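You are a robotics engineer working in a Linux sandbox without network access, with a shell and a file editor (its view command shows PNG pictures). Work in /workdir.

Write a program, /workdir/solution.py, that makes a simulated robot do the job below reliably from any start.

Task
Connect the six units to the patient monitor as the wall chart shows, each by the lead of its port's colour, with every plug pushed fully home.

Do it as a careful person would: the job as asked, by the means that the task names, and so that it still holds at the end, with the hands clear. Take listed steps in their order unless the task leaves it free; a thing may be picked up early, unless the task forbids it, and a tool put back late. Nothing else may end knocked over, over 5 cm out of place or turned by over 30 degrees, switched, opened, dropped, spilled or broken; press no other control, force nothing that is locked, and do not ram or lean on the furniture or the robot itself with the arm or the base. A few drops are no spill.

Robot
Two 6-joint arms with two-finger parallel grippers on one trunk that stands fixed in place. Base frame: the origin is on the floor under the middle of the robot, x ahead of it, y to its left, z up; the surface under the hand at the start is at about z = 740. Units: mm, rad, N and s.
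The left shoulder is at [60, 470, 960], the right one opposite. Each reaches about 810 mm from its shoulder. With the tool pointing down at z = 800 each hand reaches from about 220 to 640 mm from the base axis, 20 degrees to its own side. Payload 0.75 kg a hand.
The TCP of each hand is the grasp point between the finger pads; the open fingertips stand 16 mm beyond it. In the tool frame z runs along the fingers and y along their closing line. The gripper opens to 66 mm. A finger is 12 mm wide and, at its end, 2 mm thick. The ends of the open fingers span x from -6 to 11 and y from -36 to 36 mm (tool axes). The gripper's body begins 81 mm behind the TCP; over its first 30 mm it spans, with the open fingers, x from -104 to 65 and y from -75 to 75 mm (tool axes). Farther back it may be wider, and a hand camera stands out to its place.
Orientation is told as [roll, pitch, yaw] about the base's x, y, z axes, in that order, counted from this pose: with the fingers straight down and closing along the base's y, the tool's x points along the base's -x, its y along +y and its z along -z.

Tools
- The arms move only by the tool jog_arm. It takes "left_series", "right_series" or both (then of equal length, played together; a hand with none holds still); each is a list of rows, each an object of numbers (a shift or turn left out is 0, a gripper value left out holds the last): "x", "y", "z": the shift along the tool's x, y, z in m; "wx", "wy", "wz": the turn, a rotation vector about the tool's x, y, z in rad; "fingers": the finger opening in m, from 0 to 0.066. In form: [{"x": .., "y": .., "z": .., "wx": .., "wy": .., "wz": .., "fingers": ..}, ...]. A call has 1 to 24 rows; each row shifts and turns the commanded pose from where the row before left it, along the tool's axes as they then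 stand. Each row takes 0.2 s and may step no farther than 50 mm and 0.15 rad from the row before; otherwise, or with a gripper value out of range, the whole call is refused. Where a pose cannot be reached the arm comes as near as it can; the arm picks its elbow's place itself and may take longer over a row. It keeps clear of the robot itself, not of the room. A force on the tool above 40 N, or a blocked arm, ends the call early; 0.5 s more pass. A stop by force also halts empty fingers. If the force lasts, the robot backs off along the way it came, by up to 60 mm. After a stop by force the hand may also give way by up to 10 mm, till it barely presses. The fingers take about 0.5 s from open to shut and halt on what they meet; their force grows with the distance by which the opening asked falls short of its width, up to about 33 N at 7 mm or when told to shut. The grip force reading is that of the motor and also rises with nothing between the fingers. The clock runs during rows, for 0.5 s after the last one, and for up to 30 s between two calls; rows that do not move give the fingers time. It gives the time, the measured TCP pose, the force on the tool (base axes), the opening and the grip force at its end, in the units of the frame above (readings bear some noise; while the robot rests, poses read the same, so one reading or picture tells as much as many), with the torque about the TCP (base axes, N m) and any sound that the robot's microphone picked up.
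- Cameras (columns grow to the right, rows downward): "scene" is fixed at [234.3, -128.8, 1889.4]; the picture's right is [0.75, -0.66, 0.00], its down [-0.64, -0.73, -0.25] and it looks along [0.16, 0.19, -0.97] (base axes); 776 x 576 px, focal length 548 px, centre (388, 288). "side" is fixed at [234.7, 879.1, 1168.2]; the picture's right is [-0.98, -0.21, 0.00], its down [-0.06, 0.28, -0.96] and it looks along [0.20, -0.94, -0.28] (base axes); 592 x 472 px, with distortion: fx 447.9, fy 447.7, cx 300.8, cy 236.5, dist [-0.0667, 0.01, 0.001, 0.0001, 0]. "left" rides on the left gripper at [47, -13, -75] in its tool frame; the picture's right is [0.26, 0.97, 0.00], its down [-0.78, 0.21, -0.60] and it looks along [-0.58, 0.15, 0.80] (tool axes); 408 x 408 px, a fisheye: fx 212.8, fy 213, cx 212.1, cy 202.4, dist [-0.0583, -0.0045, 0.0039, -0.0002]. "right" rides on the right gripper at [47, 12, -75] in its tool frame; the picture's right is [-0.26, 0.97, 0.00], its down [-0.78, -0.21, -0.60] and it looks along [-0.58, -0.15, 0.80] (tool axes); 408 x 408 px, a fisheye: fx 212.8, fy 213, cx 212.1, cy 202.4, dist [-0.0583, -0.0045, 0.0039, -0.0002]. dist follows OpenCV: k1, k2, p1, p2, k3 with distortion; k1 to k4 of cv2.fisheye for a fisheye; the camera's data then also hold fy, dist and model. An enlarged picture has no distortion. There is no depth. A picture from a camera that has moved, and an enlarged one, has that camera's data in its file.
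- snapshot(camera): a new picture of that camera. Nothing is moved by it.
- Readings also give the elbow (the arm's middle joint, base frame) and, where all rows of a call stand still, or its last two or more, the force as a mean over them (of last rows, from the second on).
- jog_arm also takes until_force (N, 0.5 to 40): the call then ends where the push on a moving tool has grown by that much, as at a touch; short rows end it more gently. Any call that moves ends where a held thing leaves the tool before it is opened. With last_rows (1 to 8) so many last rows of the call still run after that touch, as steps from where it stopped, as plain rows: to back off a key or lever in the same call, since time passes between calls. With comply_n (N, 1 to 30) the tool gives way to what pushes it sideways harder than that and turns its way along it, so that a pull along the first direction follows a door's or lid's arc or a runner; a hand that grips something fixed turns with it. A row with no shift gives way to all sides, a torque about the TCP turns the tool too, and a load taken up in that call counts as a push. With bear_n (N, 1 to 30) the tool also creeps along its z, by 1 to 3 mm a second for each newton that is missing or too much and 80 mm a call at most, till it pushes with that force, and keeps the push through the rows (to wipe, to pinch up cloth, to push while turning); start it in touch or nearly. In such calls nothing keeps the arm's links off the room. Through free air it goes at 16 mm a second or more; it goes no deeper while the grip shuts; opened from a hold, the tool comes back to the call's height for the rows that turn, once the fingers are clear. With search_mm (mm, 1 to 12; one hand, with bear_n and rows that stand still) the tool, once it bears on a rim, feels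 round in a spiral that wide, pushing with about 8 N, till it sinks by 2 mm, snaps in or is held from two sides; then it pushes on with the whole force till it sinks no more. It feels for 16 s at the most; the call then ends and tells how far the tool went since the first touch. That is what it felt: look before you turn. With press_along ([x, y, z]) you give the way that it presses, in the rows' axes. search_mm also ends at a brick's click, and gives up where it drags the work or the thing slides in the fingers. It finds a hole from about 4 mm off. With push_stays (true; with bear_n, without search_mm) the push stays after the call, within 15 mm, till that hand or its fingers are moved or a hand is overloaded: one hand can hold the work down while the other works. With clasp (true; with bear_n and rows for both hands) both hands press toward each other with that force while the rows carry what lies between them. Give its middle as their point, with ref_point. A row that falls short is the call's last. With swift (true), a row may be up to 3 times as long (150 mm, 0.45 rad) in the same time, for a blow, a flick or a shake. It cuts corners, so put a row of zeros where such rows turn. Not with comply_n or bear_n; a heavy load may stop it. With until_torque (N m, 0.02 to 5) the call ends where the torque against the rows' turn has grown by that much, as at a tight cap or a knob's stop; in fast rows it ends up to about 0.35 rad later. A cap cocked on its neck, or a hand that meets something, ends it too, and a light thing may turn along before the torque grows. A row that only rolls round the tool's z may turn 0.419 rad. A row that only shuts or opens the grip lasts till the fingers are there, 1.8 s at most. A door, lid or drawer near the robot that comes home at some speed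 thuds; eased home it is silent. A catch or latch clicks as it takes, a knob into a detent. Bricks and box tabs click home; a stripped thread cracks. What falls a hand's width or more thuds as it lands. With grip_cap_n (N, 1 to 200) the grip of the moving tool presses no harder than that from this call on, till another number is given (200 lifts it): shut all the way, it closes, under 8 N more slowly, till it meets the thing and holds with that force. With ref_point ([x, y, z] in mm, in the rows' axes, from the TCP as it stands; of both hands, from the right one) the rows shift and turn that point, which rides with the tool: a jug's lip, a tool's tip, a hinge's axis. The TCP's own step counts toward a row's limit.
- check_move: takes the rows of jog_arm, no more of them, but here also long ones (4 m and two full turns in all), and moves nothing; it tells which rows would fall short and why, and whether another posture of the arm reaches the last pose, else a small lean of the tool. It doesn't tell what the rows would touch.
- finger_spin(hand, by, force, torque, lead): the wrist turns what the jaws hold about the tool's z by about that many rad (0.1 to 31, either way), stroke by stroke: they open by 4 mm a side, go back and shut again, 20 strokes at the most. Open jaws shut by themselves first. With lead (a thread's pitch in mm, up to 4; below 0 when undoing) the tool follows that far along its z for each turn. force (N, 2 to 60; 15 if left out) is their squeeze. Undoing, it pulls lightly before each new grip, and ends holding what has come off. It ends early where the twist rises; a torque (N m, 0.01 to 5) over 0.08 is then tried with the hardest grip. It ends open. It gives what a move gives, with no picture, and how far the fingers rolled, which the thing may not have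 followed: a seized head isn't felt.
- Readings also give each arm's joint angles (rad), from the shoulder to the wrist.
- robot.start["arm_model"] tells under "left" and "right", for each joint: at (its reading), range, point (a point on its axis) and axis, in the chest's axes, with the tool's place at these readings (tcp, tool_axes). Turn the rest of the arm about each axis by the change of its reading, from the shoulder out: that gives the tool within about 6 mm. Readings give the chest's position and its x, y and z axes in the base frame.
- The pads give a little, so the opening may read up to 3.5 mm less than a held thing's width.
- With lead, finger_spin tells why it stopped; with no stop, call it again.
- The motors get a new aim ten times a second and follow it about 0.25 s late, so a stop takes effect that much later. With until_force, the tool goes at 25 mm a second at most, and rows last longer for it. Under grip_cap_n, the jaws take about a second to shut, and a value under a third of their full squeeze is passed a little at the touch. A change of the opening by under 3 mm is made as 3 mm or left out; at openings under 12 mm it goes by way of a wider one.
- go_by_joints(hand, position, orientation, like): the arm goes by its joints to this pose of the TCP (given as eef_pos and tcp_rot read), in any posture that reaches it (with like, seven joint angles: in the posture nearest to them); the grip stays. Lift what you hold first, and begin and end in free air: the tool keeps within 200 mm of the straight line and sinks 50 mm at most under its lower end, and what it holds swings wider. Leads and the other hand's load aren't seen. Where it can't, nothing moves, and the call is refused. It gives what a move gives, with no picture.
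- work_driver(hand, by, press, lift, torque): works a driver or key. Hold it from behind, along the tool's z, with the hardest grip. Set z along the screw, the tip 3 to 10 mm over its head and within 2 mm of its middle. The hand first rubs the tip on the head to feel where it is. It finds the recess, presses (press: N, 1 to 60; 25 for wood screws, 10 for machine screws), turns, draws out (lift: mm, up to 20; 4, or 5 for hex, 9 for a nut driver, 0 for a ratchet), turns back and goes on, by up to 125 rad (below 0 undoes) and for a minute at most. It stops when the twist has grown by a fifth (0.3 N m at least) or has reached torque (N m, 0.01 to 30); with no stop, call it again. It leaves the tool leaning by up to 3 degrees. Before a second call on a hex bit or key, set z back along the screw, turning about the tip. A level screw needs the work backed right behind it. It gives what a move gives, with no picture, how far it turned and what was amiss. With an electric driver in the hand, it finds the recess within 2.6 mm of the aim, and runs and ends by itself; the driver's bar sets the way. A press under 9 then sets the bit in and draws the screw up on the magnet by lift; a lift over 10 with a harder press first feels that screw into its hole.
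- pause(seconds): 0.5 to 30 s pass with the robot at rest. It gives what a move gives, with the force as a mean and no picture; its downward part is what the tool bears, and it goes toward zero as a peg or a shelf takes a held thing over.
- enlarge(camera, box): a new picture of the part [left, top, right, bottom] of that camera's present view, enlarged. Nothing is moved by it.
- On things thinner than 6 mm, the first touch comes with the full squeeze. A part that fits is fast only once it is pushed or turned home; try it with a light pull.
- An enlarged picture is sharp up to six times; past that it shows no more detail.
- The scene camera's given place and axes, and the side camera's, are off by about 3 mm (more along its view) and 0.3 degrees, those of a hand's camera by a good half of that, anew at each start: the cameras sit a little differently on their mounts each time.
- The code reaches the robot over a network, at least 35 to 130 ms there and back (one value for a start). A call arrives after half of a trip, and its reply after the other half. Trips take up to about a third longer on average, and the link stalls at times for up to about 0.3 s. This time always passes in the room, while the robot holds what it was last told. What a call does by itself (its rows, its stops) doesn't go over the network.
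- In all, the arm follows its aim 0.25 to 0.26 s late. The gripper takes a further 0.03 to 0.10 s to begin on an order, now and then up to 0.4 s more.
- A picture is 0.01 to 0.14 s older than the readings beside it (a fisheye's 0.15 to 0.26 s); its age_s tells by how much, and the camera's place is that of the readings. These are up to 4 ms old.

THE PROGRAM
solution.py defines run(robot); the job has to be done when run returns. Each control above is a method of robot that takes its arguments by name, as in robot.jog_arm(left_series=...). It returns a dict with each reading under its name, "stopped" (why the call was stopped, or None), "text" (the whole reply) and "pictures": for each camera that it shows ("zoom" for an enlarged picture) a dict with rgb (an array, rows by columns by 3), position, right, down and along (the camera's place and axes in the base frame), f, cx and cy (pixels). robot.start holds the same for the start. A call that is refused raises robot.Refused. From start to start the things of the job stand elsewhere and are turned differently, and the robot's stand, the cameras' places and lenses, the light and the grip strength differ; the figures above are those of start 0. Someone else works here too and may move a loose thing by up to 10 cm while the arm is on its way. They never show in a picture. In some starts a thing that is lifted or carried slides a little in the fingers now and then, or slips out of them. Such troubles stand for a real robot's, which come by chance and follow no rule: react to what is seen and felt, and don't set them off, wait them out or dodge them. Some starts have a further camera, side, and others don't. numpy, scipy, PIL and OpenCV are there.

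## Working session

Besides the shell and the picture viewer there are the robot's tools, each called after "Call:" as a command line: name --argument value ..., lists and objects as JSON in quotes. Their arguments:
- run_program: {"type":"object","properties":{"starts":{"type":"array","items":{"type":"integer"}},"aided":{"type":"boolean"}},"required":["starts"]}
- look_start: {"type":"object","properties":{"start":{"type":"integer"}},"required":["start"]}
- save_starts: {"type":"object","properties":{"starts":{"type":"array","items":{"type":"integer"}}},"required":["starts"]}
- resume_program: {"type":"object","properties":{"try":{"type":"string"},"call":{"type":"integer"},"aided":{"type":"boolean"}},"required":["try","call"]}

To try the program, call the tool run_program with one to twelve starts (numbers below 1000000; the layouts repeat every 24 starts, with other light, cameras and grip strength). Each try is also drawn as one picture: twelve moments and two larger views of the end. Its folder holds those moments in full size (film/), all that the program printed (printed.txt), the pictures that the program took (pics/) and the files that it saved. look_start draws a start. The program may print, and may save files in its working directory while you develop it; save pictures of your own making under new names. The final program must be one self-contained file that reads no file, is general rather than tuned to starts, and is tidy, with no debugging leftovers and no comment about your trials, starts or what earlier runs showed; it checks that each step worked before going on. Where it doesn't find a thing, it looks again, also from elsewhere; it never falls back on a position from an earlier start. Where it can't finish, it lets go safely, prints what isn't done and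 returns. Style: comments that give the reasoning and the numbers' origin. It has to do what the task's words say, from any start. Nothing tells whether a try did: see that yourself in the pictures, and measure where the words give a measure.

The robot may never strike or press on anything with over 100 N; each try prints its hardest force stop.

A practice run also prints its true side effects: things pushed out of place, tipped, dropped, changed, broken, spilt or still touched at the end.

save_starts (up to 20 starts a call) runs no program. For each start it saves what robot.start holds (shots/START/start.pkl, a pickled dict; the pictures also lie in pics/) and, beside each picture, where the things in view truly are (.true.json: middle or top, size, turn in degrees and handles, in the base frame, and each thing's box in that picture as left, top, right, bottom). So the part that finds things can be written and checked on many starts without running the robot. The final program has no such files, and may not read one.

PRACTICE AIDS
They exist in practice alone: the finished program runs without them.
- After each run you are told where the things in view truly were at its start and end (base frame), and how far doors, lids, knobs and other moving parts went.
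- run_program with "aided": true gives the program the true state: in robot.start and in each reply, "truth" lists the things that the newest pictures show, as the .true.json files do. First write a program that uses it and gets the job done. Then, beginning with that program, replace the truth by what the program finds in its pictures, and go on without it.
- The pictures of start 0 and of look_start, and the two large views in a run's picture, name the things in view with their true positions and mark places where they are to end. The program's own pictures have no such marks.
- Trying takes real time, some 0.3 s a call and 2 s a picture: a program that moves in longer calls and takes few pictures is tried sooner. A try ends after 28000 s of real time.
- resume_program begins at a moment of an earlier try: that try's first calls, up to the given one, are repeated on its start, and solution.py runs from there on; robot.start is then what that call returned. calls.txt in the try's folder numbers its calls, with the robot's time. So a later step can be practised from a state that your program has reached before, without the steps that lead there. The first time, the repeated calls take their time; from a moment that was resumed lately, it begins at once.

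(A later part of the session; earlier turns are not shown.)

```bash
cd /workdir && wc -l src/*.py && cat src/m6_ways.py
```

```text
   194 src/m1_geom.py
   474 src/m2_vision.py
   247 src/m3_arm.py
   141 src/m4_room.py
   312 src/m5_scene.py
   523 src/m6_ways.py
   658 src/m7_job.py
  2549 total
from m5_scene import *

# ---------------------------------------------------------------- finding plugs, and ways to move them
RELEASE_OPENING = 28.  # clear of the neighbours on the monitor, 36 mm away
STANDOFF = 55.         # from this high over a plug the camera sees it clear of the fingers
LIFT = 18.             # clears other plugs; lifted higher, a short lead would draw its other plug in under the held one
OVER_CABLE = 5.        # fingertips this high pass over a lying cable
HIGH_GRIP = 6.5        # a plug rides up by about 3 mm when the hand pivots on it
PAD = np.array([5., 0, 8])  # the middle of what the pads touch of a plug, in the tool frame
HANG = 330.            # so far a short lead hangs down from one of its plugs
GAP = 25.              # between tip and device while the port is sighted
# The middle of a carry: mm away from the devices, mm up, and the share of the turn that is made by then.
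DETOURS = (0, 0, .3), (0, 0, .5), (45, 5, .5), (45, 5, .9), (45, 5, .1), (0, 70, .5), (100, 30, .5)
# q: the posture over the plug; spot: where to set it down on the way, if at all; then: the grip that takes it on from
# there, unless it is let go.
Way = collections.namedtuple('Way', 'arm grip q spot then', defaults=(None, None))


def fingertips(opening):
    return lattice((0, 10), (-opening / 2 - 2, opening / 2 + 2), [15.5])


def underside(plug):
    return plug[2, 3] - np.abs(plug[2, :3]) @ (BODY - 2) - 2


class Grip(collections.namedtuple('Grip', 'tilt flipped across clear')):
    """The hand leans back by tilt degrees, towards the cable or (flipped) the tip, and is rolled against the plug by
    across degrees. The fingertips stay clear mm over the table."""

    @property
    def width(self):
        return 2 * (np.abs(turn([np.radians(self.across), 0, 0])[1]) @ (BODY - 2) + 2)

    def leaning(self, plug):
        return rolled(plug, np.radians(self.across))

    def opening(self, plug):
        """With more than 6 mm to spare on each side, the fingers would gather up cables. A hand that leans aside opens
        less, as its lower finger meets the table, and one that has to stay over a cable slips in closely."""
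        return self.width + (7 if self.clear >= OVER_CABLE else 12 if abs(self.leaning(plug)[2, 1]) < .12 else 9)

    def pose(self, plug, table):
        """The middle of the pads on the middle of the body, as far down on it as the table allows."""
        leaning, tips = self.leaning(plug), fingertips(self.opening(plug))
        R = Rotation.from_euler('yz', [-self.tilt, 180 * self.flipped], degrees=True).as_matrix() @ DOWN
        tool = leaning @ frame(R, [-.8 - (R @ PAD)[0], 0, 1 - BODY[2] - (tips @ R.T)[:, 2].min()])
        lean = abs(leaning[2, 1])  # the lower finger rises as it shuts, and the upper one must not pass over the plug
        lowest = min(table, underside(plug)) + min(self.clear - 4.5 * lean, max(8 - 23 * lean, -2.5))
        return shifted(tool, max(0, lowest - apply(tool, tips)[:, 2].min()) * leaning[:3, 2] / leaning[2, 2])


def acrosses(colour, plug, to_port):
    """How to roll the hand against a plug: square to it if the hand then leans by 30 degrees at most, else over its
    corners. A keyed plug fits no port if held by its broad faces, onto which it rolls from 35 degrees on."""
    roll = np.degrees(roll_of(plug))
    options = [across for across in (0, 90, -90) if abs(roll + across) <= 30]
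    if not options or abs(roll + options[0]) >= 12:
        leans = [0] if colour in ROUND else (45, 38, 30, 15, 0)[2 * (abs(roll) < 45):]
        options += [np.copysign(lean, roll) - roll for lean in leans if lean < abs(roll)]
    return [across for across in options if abs(across) < 28 or colour in ROUND or not to_port]


def plugging_grips(colour, plug, name):
    """The hand stands 104 mm out towards the tall monitor, so it must lean back by 43 degrees there; from 48 degrees
    on its camera would touch the table. The units are low and allow a steeper hand."""
    return [Grip(tilt, False, across, 1) for across in acrosses(colour, plug, True)
            for tilt in ([45] if name == 'monitor' else (45, 35, 25))]


def shifting_grips(colour, plug, to_port=False):
    """Any grip will do for laying a plug elsewhere. Those that lean aside reach plugs close to the robot's stand."""
    options = acrosses(colour, plug, to_port)
    aside = [first + more for first in options[:1] for more in (-12, 12, -20, 20, -28, 28)
             if abs(np.degrees(roll_of(plug)) + first + more) < 33 and (colour in ROUND or abs(first + more) < 29 or not to_port)]
    leans = [*itertools.product(options, (20, 0, 45, -25)), *itertools.product(aside, (0, 30))]
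    return [Grip(tilt, flipped, across, HIGH_GRIP) for across, tilt in leans for flipped in (False, True)[:2 - to_port]]


def off_pads(held):
    """How far the hand is rolled against a plug that it holds."""
    pads = held[1, :3] * np.sign(np.cross(held[1, :3], -held[2, :3])[0])  # the way round that leaves the hand on top
    return np.arctan2(pads[2], pads[1])


def squared(held, most):
    """A held plug's frame, rolled towards the pads until it is at most so many rad off them."""
    return rolled(held, off_pads(held) - np.clip(off_pads(held), -most, most))


def for_port(colour, held):
    return squared(held, 0 if colour in ROUND else np.pi)


def plug_points(colour):
    return np.array([[BODY[0] + TIP[colour], 0, 0], [BODY[0], 9, -7], [BODY[0], -9, -7], [-BODY[0] - RELIEF, 0, -3]])


def depth_in(corners, T):
    """How far a place lies within the outline of some points, seen from above; below 0 outside."""
    return cv2.pointPolygonTest(cv2.convexHull(np.float32(corners)[:, :2].copy()), T[:2, 3].tolist(), True)


def swung(T, angle):
    return [T @ upright([0, 0, 0], side * angle) for side in (-1, 1)]


class Leads(Bench):
    """What is known of the plugs, and the ways in which they can be moved."""

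    def __init__(self, robot):
        super().__init__(robot)
        self.survey = None  # the latest whole picture of the table
        self.loose = {colour: [] for colour in COLOURS}  # each lead's loose plugs, as last seen
        self.rounds = collections.Counter()              # how often each lead has been tried since a plug went in
        self.humped = set()                              # the leads whose cables stand up from the table

    def floor(self):
        """The bench's frame, at the height of a lying plug's middle."""
        return upright([*self.bench[:2, 3], self.table + BODY[2]], yaw_of(self.bench))

    def side(self, colour):
        return np.sign(self.devices[colour][1, 3] - self.bench[1, 3])

    def outward(self, colour, T):
        """How far a place lies from the monitor's middle, towards the side of a lead's unit."""
        return self.side(colour) * apply(inv(self.bench), T[:3, 3])[1]

    def heading(self, colour, plug):
        """How far a plug is turned from the ports. A lead starts out pointing to its unit's side, so a plug that points
        at the robot is taken to have come round by that side; turned on instead of back, it would twist its lead."""
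        return self.side(colour) + wrap(yaw_of(plug) - yaw_of(self.bench) - self.side(colour))

    def arc(self, colour):
        """The corners of the area over which a connected lead hangs."""
        depth = 150 if colour in SHORT else 130
        return [apply(self.port(colour, name), [x, 0, 0]) for name in (colour, 'monitor') for x in (0, -depth)]

    def arcs(self):
        return [self.arc(colour) for colour in self.colours if len(self.seats(colour)) == 2]

    def under_cables(self, P, width):
        """Whether points lie under the cable of a plug that is in: it stands out straight, in the air, for 110 mm."""
        return np.any([np.zeros(P.shape[:-1])] + [(np.abs(apply(inv(along(T, -40)), P)) < [55, width, 99]).all(-1)
                                                  for T in self.seats()], 0)

    def off_table(self, view, P):
        """Points that cannot show a loose plug: behind a device or a plug that is in, beyond the devices, past the
        table's ends, or under the robot's stand."""
        x, y, _ = np.moveaxis(apply(inv(self.floor()), P), -1, 0)
        return (self.hidden(view, P) | self.behind_seats(view, P) | (x > 40) | (np.abs(y) > 538)
                | (crosses_box(apply(STAND[0], view.eye), apply(STAND[0], P), [0, 0, 0], STAND[1]) < 1))

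    def overlook(self, y, back=150):
        """Takes a whole picture from so far back of the ports; the steeper it is, the nearer to the robot it sees."""
        target = apply(self.floor(), [-60, np.clip(y, -450, 450), 0])
        self.survey = self.face(target, [-back - 30, -40, 300], [-back + 30, 40, 360]).view()

    def spot_plugs(self, colour, fits):
        """Adds to fits the plugs that the survey hints at and an enlargement bears out, and takes the best of them
        for the lead's loose plugs. Gives how many of these are still missing or in doubt."""
        def sure():
            return [fit.pose for fit in fits if fit.share > .84]

        def new(T, others, gap):
            return len(others) < wanted and all(norm((T - other)[:2, 3]) > gap for other in others)

        wanted = 2 - len(self.seats(colour))
        middle = apply(self.floor(), [-190, apply(inv(self.floor()), self.survey.eye)[1], 0])
        for hint in find_shapes(self.survey, PLUG_SHAPE, colour, middle, 300, self.off_table):
            if new(hint, sure(), 25):
                view = self.busy.view(hint[:3, 3], 75)
                for guess in find_shapes(view, PLUG_SHAPE, colour, hint[:3, 3], 105, self.off_table)[:3]:
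                    if new(guess, sure(), 15):
                        fit = fit_loose(view, colour, guess, self.off_table)
                        note('  fit', colour, fit.hits, '%.2f' % fit.share, eul(fit.pose).round().astype(int).tolist())  # DEV
                        if fit.share > .55 and fit.hits > 55 and new(fit.pose, sure(), 15):
                            fits.append(fit)
        plugs = []
        for fit in sorted(fits, key=lambda fit: -fit.share):
            plugs += [fit.pose] * new(fit.pose, plugs, 15)
        self.loose[colour] = plugs or self.loose[colour]
        return wanted - len(sure())

    def locate(self, colour):
        """The lead's loose plugs; they are looked for where they were last seen, then all along the table."""
        floor, fits = self.floor(), []
        expected = np.mean([(inv(floor) @ T)[1, 3] for T in self.loose[colour] or [self.devices[colour]]])
        elsewhere = sorted((-420, -250, -80, 80, 250, 420), key=lambda y: abs(y - expected))
        for count, y in enumerate(2 * [expected] + elsewhere):
            self.overlook(y, (150, 60)[count % 2])
            if not self.spot_plugs(colour, fits) or count >= 2 and any(fit.share > .84 for fit in fits):
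                break
        if not fits:
            raise Trouble(f'no loose {colour} plug was found')
        return self.loose[colour]

    def grasps(self, plug, grips, arms):
        """(way, the plug in the tool frame) wherever the open hand can go down on the plug."""
        plug = raised(plug, max(0, self.table - underside(plug)))
        for grip, arm in itertools.product(grips, arms):
            tool = grip.pose(plug, self.table)
            for q in arm.postures(tool):
                free = self.free(arm, 0, opening=grip.opening(plug))
                bent = abs(q[4]) > .15 and q[2] > .45  # the elbow then has 4 mm of reach left
                path = bent and free(q[None])[0] and arm.follow(q, [raised(tool, STANDOFF)])
                if path and free(np.array(path)).all():
                    yield Way(arm, grip, path[-1]), inv(tool) @ plug

    def overhang(self, colour, plug):
        """How far a loose lead's loop, 150 mm behind its plug, would hang over the table's front edge, which runs
        280 mm or more before the monitor. From there it would pull the other plug down."""
        return max(0, -280 - apply(inv(self.floor()) @ plug, [-150, 0, 0])[0]) * (not self.seats(colour))

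    def carry_path(self, arm, colour, q, held, goal, onward, leeway=0.):
        """Postures that take a held plug level and low to goal, from where it can go on to onward; or None.

        A lead's first plug, if it is bound for a unit and points that way, goes along the table before it turns in, so
        that its cable is not drawn across the second plug. No detour takes that one farther from the first than the two
        ends of its way do.
        """
        ends = arm.postures(onward[-1] @ inv(held))
        room = self.free(arm, 0, opening=2 * BODY[1] + 6, leeway=leeway)  # enough to let go
        if not ends or not room(np.array(ends)).any():
            return None
        start, floor = forward(arm.hand, q) @ held, self.floor()
        angle, points = self.heading(colour, goal) - self.heading(colour, start), apply(held, plug_points(colour))
        angles = [angle] * int(abs(angle) < 4.5) + [angle - 2 * np.pi * np.sign(angle)] * int(abs(angle) > 3.3)
        middle = (start + goal)[:3, 3] / 2
        detours = [(middle - away * floor[:3, 0] + [0, 0, up], share) for away, up, share in DETOURS]
        (x, y, _), (_, y_goal, _) = apply(inv(floor), np.array([start, goal])[:, :3, 3])
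        if not self.seats(colour) and abs(y_goal) > MONITOR[1][1] and (y_goal - y) * (start[:3, 0] @ floor[:3, 1]) > 40:
            detours[:0] = [(apply(floor, [min(x + nearer, -80), y_goal, LIFT + 5]), share)
                           for share in (.4, .15, .8) for nearer in (30, 0, 70)]
        vias = []
        for angle in angles:
            vias += sorted((upright(point, yaw_of(start) + share * angle) for point, share in detours
                            if max(share, 1 - share) * abs(angle) < 3), key=lambda via: self.overhang(colour, via))
        for via in vias:
            if any(norm(via[:3, 3] - T[:3, 3]) > max(180, *norm(np.array([start, goal])[:, :3, 3] - T[:3, 3])) + 10
                   for T in self.seats(colour)):
                continue
            path = arm.follow(q, [via @ inv(held), goal @ inv(held)])
            rest = path and arm.follow(path[-1], [T @ inv(held) for T in onward])
            if (rest and min(abs(q[4]) for q in rest) > (.12 if leeway else .2) and room(np.array(rest)).all()
                    and self.free(arm, 15, [q, path[-1]], 2 * BODY[1], points, leeway)(np.array(path)).all()):
                return path

    def approaches(self, arm, held, colour, name):
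        """For carry_path: the plug's pose for the look at a port, and its poses from there until it is in. For the
        look it is held so high that the camera sees the plate below it, and a little aside, as its cable is.
        With a round tip, the hand may lean towards its shoulder, and so reach 100 mm farther across."""
< truncated lines 262-326 >
...trand
                costs += 10 * np.maximum(0, 42 - norm(moves - beside))
                costs += 2 * np.maximum(0, moves @ unit(beside)) * (norm(beside) < 90)
        rests = [upright(plug[:3, 3] + share * move, yaw_of(plug) + share * angle + .15 * strain)
                 if abs(strain) < .45 else None for share, move, angle, strain in zip(kept, moves, natural, strains)]
        return [(spots[i], rests[i]) for i in np.argsort(costs)]

    def holds(self, plug, grips, arms):
        """(way, the plug in the tool frame, the posture with the plug just lifted) for each arm's best grips."""
        grasps = [grasp for arm in arms for grasp in itertools.islice(self.grasps(plug, grips, [arm]), 8)]
        return [(way, held, nearest(way.arm.hand, raised(forward(way.arm.hand, way.q), LIFT - STANDOFF), way.q))
                for way, held in sorted(grasps, key=lambda grasp: grips.index(grasp[0].grip))]

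    def way_to(self, colour, holds, spot):
        """The first of the holds by which the spot can be reached, or None."""
        return next((way._replace(spot=spot) for way, held, lifted in holds
                     if self.carry_path(way.arm, colour, lifted, *self.landing(colour, held, spot))), None)

    def takers(self, colour, name, leans=2):
        """The arms that can put a plug into a port."""
        plug = self.floor()
        squares = [inv(grip.pose(plug, self.table)) @ plug for grip in plugging_grips(colour, plug, name)]
        return [arm for arm in self.arms if any(
            self.carry_path(arm, colour, q, held, goal, onward) for square in squares
            for held, goal, onward in itertools.islice(self.approaches(arm, square, colour, name), leans)
            for q in arm.postures(goal @ inv(held)))]

    def way_by_pivot(self, colour, plug, name, holds=None, beyond=-np.inf, leans=2):
        """A way to a spot where the hand pivots on the plug into a grip that takes it to its port; or None. The spot
        lies at least beyond mm out on the lead's side."""
        takers = self.takers(colour, name, leans)
        holds = holds or self.holds(plug, shifting_grips(colour, plug, True), takers)
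        takers = [arm for arm in takers if any(way.arm is arm for way, _, _ in holds)]
        for spot in [T for T, _ in self.spots(colour, plug, name) if self.outward(colour, T) > beyond] if takers else ():
            arms = [arm for arm in takers
                    if all(any(self.ways_in(colour, T, name, [arm], leans)) for T in swung(spot, .06))]
            onward = sorted(self.ways_in(colour, spot, name, arms, leans), key=lambda option: option[0])
            for way, held, lifted in holds if onward else ():
                path = self.carry_path(way.arm, colour, lifted, *self.landing(colour, held, spot))
                for _, then in onward if path else ():
                    pivot = then.arm is way.arm and way.arm.follow(
                        path[-1], [then.grip.pose(spot, self.table), forward(way.arm.hand, then.q)])
                    if (pivot and norm(pivot[-1] - then.q) < .1 and min(abs(q[4]) for q in pivot) > .15
                            and self.free(way.arm, 0, opening=RELEASE_OPENING)(np.array(pivot)).all()):
                        return way._replace(spot=spot, then=then.grip)
        return None

    def way_by_release(self, colour, plug, name, holds=None, least=0):
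        """A way to a spot, least mm off or more, where the plug is let go, and where an arm that reaches its port can
        take it even if it swings by 25 degrees; or None. An arm that could grip it already, and yet found no way, is
        the last choice."""
        takers = self.takers(colour, name)
        if not holds:
            holds = self.holds(plug, shifting_grips(colour, plug), self.arms)
            takers = [arm for arm in takers if all(way.arm is not arm or way.grip.flipped for way, _, _ in holds)] or takers
        grips = [Grip(tilt, False, 0, HIGH_GRIP) for tilt in (20, 0, 45)]
        for spot, rest in self.spots(colour, plug, name) if holds else ():
            if (rest is not None and norm((spot - plug)[:2, 3]) >= least
                    and all(any(self.grasps(T, grips, takers)) for T in swung(rest, .44) + [rest, spot])
                    and (way := self.way_to(colour, holds, spot))):
                return way
        return None

    def way(self, colour, plug, name):
        """The way that disturbs the lead least: straight in, else with a new grip on the way, else with the hand
        leaning far over, else by letting the plug go where a hand can take it better. One that keeps rolling onto its
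        side is taken ever farther, so that its lead falls into another shape."""
        def way_in(leans):
            return min(self.ways_in(colour, plug, name, self.arms, leans), key=lambda option: option[0], default=[None])[-1]

        return (way_in(2) or self.way_by_pivot(colour, plug, name)
                or colour in ROUND and (way_in(4) or self.way_by_pivot(colour, plug, name, leans=4))
                or self.way_by_release(colour, plug, name, least=min(40 + 40 * self.rounds[colour], 160))
                or self.way_by_release(colour, plug, name, least=40))

    def runs_into_unit(self, colour):
        """Whether a lead's plugs point so that its loop must lie on top of a unit."""
        points = np.reshape([apply(T, lattice(np.r_[-40:-191:-10], [0], [0])) for T in self.loose[colour]], (-1, 3))
        return any((np.abs(apply(inv(along(self.devices[name], 70)), points))[:, :2] < [40, HALF_WIDTH + 10]).all(1).any()
                   for name in self.colours)

    def way_off(self, colour, bearing, far):
        """(plug, way) that draws a loop off what it lies on: the nearer plug goes about so far in a direction, which
        is counted from that of the ports, and ends turned along the table."""
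        plug = min(self.loose[colour], key=lambda T: T[:3, 3] @ self.bench[:3, 0])
        holds, spots = self.holds(plug, shifting_grips(colour, plug), self.arms), self.spots(colour, plug, colour)
        for gain, (spot, _) in itertools.product((far, far - 30, far - 60), spots):
            ahead, aside, _ = (spot - plug)[:3, 3] @ self.bench[:3, :3] @ turn([0, 0, bearing])
            if (ahead > gain and abs(aside) < 65 and abs(self.heading(colour, spot)) < 1.6
                    and (way := self.way_to(colour, holds, spot))):
                return plug, way
        raise Trouble(f'the {colour} lead cannot be drawn off what it lies on')

    def close_view(self, middle, back):
        """A sharp view of 200 mm of the table, from so far back; the fingers stand over what lies beyond."""
        return self.face(middle + [80, 0, 0], [-back - 105, -40, 200], [-back - 55, 40, 260]).view(middle, 100)

    def tangles(self, colour):
        """How long leads lie with a short one, told by the pieces in which that is seen; a plug makes 1500 points.
        A loop that is linked with it crosses over one strand only, and one that lies on it over both.
        Gives its plugs if it is linked, that of the longer, upper piece first; and the leads that lie on it."""
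        plugs = self.locate(colour)
        middle = np.mean([apply(level(T), [-60, 0, -3]) for T in plugs], 0)
        view = self.close_view(middle, 80)
        P = middle + lattice(*2 * [np.linspace(-110, 110, 320)], [0]).reshape(320, 320, 3)
        seen = view.shows(P)
        lead = seen & (view.cover(P, colour) > .4)
        tips = np.any([norm((P - along(level(T), 35)[:3, 3])[..., :2]) < 50 for T in plugs], 0)
        count, pieces = cv2.connectedComponents(np.uint8(lead | ~seen & ~tips))  # the cable may go on out of sight
        sizes = np.bincount(pieces[lead], minlength=count)
        own = [sizes[pieces[norm((P - T[:3, 3])[..., :2]) < 6]].max(initial=0) for T in plugs]
        linked = (sizes > 700).sum() == (sizes > 180).sum() == 2 and len(set(own)) == len(own)
        breaks = sum(cv2.dilate(np.uint8(lead & (pieces == i)), np.ones((17, 17))) for i in np.flatnonzero(sizes > 700)) > 1
        uppers = [other for other in COLOURS if other not in SHORT
                  and cv2.connectedComponents(cv2.dilate(np.uint8(breaks & (view.cover(P, other, .4) > .6)), np.ones((9, 9))))[0] == 3]
        note('pieces', colour, sorted(sizes.tolist())[::-1][:4], linked, uppers)  # DEV
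        return [plugs[i] for i in np.argsort(own)[::-1]] * int(linked), uppers * int(not linked)

    def humps(self, colour):
        """The keyed leads that stand up from the table before a short lead's ports: two views place them apart."""
        y = np.mean(apply(inv(self.floor()), np.array(self.arc(colour)))[:, 1])
        P = apply(self.floor(), lattice(np.r_[-170:-29], y + np.r_[-75:76], [-4]).reshape(141, -1, 3))
        views = [self.close_view(P.mean((0, 1)), back) for back in (20, 180)]
        seen = cv2.erode(np.uint8(np.all([view.shows(P) & ~self.hidden(view, P) for view in views], 0)), np.ones((15, 15)))
        covers = {other: [np.float32(view.cover(P, other)) for view in views] for other in COLOURS if other not in ROUND}
        apart = {other: (seen * (a > .5) * (cv2.dilate(b, np.ones((15, 15))) < .2)).sum() for other, (a, b) in covers.items()}
        note('humps', colour, {c: int(n) for c, n in apart.items()})  # DEV
        return {other for other, area in apart.items() if area > 100}

    def path_aloft(self, arm, colour, q, held, spot):
        """Postures that lift a plug over its lead's bend until the lead hangs 100 mm clear, go on so that a loop slips
        off the lower plug, and then come down to a spot on a quarter circle round that plug, so that it tips over where
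        it has touched down; or None. High up, the hand has to lean away from its shoulder."""
        held, goal, _ = self.landing(colour, held, spot)
        start = forward(arm.hand, q) @ held
        heading = (self.heading(colour, start) + self.heading(colour, goal)) / 2
        poses = [self.floor() @ upright([np.clip(x, -200, -130), y, HANG + 100], heading)
                 for x, y, _ in apply(inv(self.floor()) @ start, [[-100, 0, 0], [-230, 0, 0]])]
        poses += [along(goal, -HANG, 0, HANG + 70)]
        poses += [along(goal, HANG * (np.sin(angle) - 1), 0, (HANG - 30) * np.cos(angle))
                  for angle in np.linspace(0, np.pi / 2, 7)]
        for lean in np.array([.4, .8, 1.2]) / HANG:
            turns = [lean * (T - goal)[2, 3] * unit(np.cross(T[:3, 3] - SHOULDER[arm.hand], [0, 0, 1])) for T in poses]
            path = arm.follow(q, [frame(turn(v) @ T[:3, :3], T[:3, 3]) @ inv(held) for v, T in zip(turns, poses)])
            if (path and min(abs(q[4]) for q in path) > .2
                    and self.free(arm, 15, [q, path[-1]], 2 * BODY[1])(np.array(path)).all()):
                return path

    def way_aloft(self, colour, plugs):
        """(plug, way, path) that lays a short lead out along the table, with both plugs on bare places, and that way
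        round in which its bend opens towards the ports."""
        def cost(spot):
            zones = apply(spot, lattice(np.r_[-24:37:4, 20 - HANG:140 - HANG:6], np.r_[-36:37:4], [-3]))
            return 3000 * self.survey.clutter(zones, colour).mean() + abs(self.outward(colour, along(spot, -130)) - 90)

        side = self.side(colour)
        self.overlook(60 * side)
        for plug, twin in zip(plugs, plugs[::-1]):
            towards = side if twin is plug else -np.sign(apply(inv(level(plug)), twin[:3, 3])[1])
            spots = [self.floor() @ upright([x, side * y + towards * 130, 0], towards * np.pi / 2)
                     for x, y in lattice(np.r_[-150:-89:20], np.r_[-80:181:20])]
            holds = self.holds(plug, [grip for grip in shifting_grips(colour, plug) if abs(grip.across) < 21], self.arms)
            for spot, (way, held, lifted) in itertools.product(sorted(spots, key=cost), holds):
                landing = self.landing(colour, held, spot)
                path = way.arm.postures(spot @ inv(held)) and self.path_aloft(way.arm, colour, lifted, held, spot)
                if path and self.carry_path(way.arm, colour, path[-1], *landing):
                    return plug, way._replace(spot=spot), path
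        raise Trouble(f'the {colour} lead cannot be lifted clear')

    def strands(self, colour, point):
        """Poses along the stretches of a lead's cable that lie on bare table within some 250 mm of a point."""
        def bare(view, T):
            zone = apply(T, lattice(np.r_[-12:13:3], np.r_[-15:16:2], [0]))
            return (view.clutter(apply(T, lattice(np.r_[-12:13:3], np.r_[-15:-5:2, 7:16:2], [0]))).mean() < .2
                    and all(view.cover(zone, other, .4).mean() < .08 for other, _ in self.home if other != colour))

        floor, strands = raised(self.floor(), 2.5 - BODY[2]), []
        y = np.clip(apply(inv(floor), point)[1], -330, 330)
        for dy in (0, -170, 170):
            self.overlook(y + dy)
            for middle in apply(floor, lattice((-90, -250), [y + dy], [0])):
                view = self.busy.view(middle, 90)
                found = find_shapes(view, CABLE_SHAPE, colour, middle, 105, self.off_table)
                strands += [raised(T, BODY[2] - 2.5) for T in found if bare(view, T)]
        self.overlook(y)
        return strands

    def way_by_cable(self, colour, plug, strands):
        """(strand, way) to draw a plug onto the open table by its cable. A cable can pull it, but hardly push it,
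        and only a short stretch is stiff enough to take it aside."""
        floor, seats = self.floor(), self.seats(colour)
        moves = lattice(np.r_[-120:241:20], np.r_[-160:161:20], [0]) @ floor[:3, :3].T
        x, y, _ = apply(inv(floor), plug[:3, 3] + moves).T
        zones = moves[:, None] + apply(level(plug), lattice(np.r_[-36:37:4], np.r_[-36:37:4], [-3]))
        costs = (1500 * self.survey.clutter(zones, colour).mean(1) + .3 * norm(moves) + 9 * np.maximum(0, 60 - norm(moves))
                 + 3 * np.maximum(0, np.abs(x + 135) - 35) + 3 * np.maximum(0, np.abs(y) - 400)
                 + 300 * self.under_cables(plug[:3, 3] + moves, 30) + self.rng.uniform(0, 60, len(moves)))
        for strand in sorted(strands, key=lambda T: norm((T - along(plug, -55))[:2, 3]))[:25]:
            holds = self.holds(strand, [grip._replace(clear=1.5) for grip in shifting_grips(colour, strand)], self.arms)
            towards = (plug - strand)[:3, 3]
            pushes = np.maximum(0, moves @ unit(towards)) + .5 * ramp(norm(towards), 70, 130) * norm(np.cross(moves, unit(towards)))
            for move in moves[np.argsort(costs + 2 * pushes)[:40 * bool(holds)]]:
                spot = shifted(strand, move)
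                if (all(norm((spot - T)[:3, 3]) < max(120, norm((strand - T)[:3, 3]) + 5) for T in seats)
                        and (way := self.way_to(colour, holds, spot))):
                    return strand, way
        raise Trouble(f'the {colour} lead cannot be taken by its cable')
```

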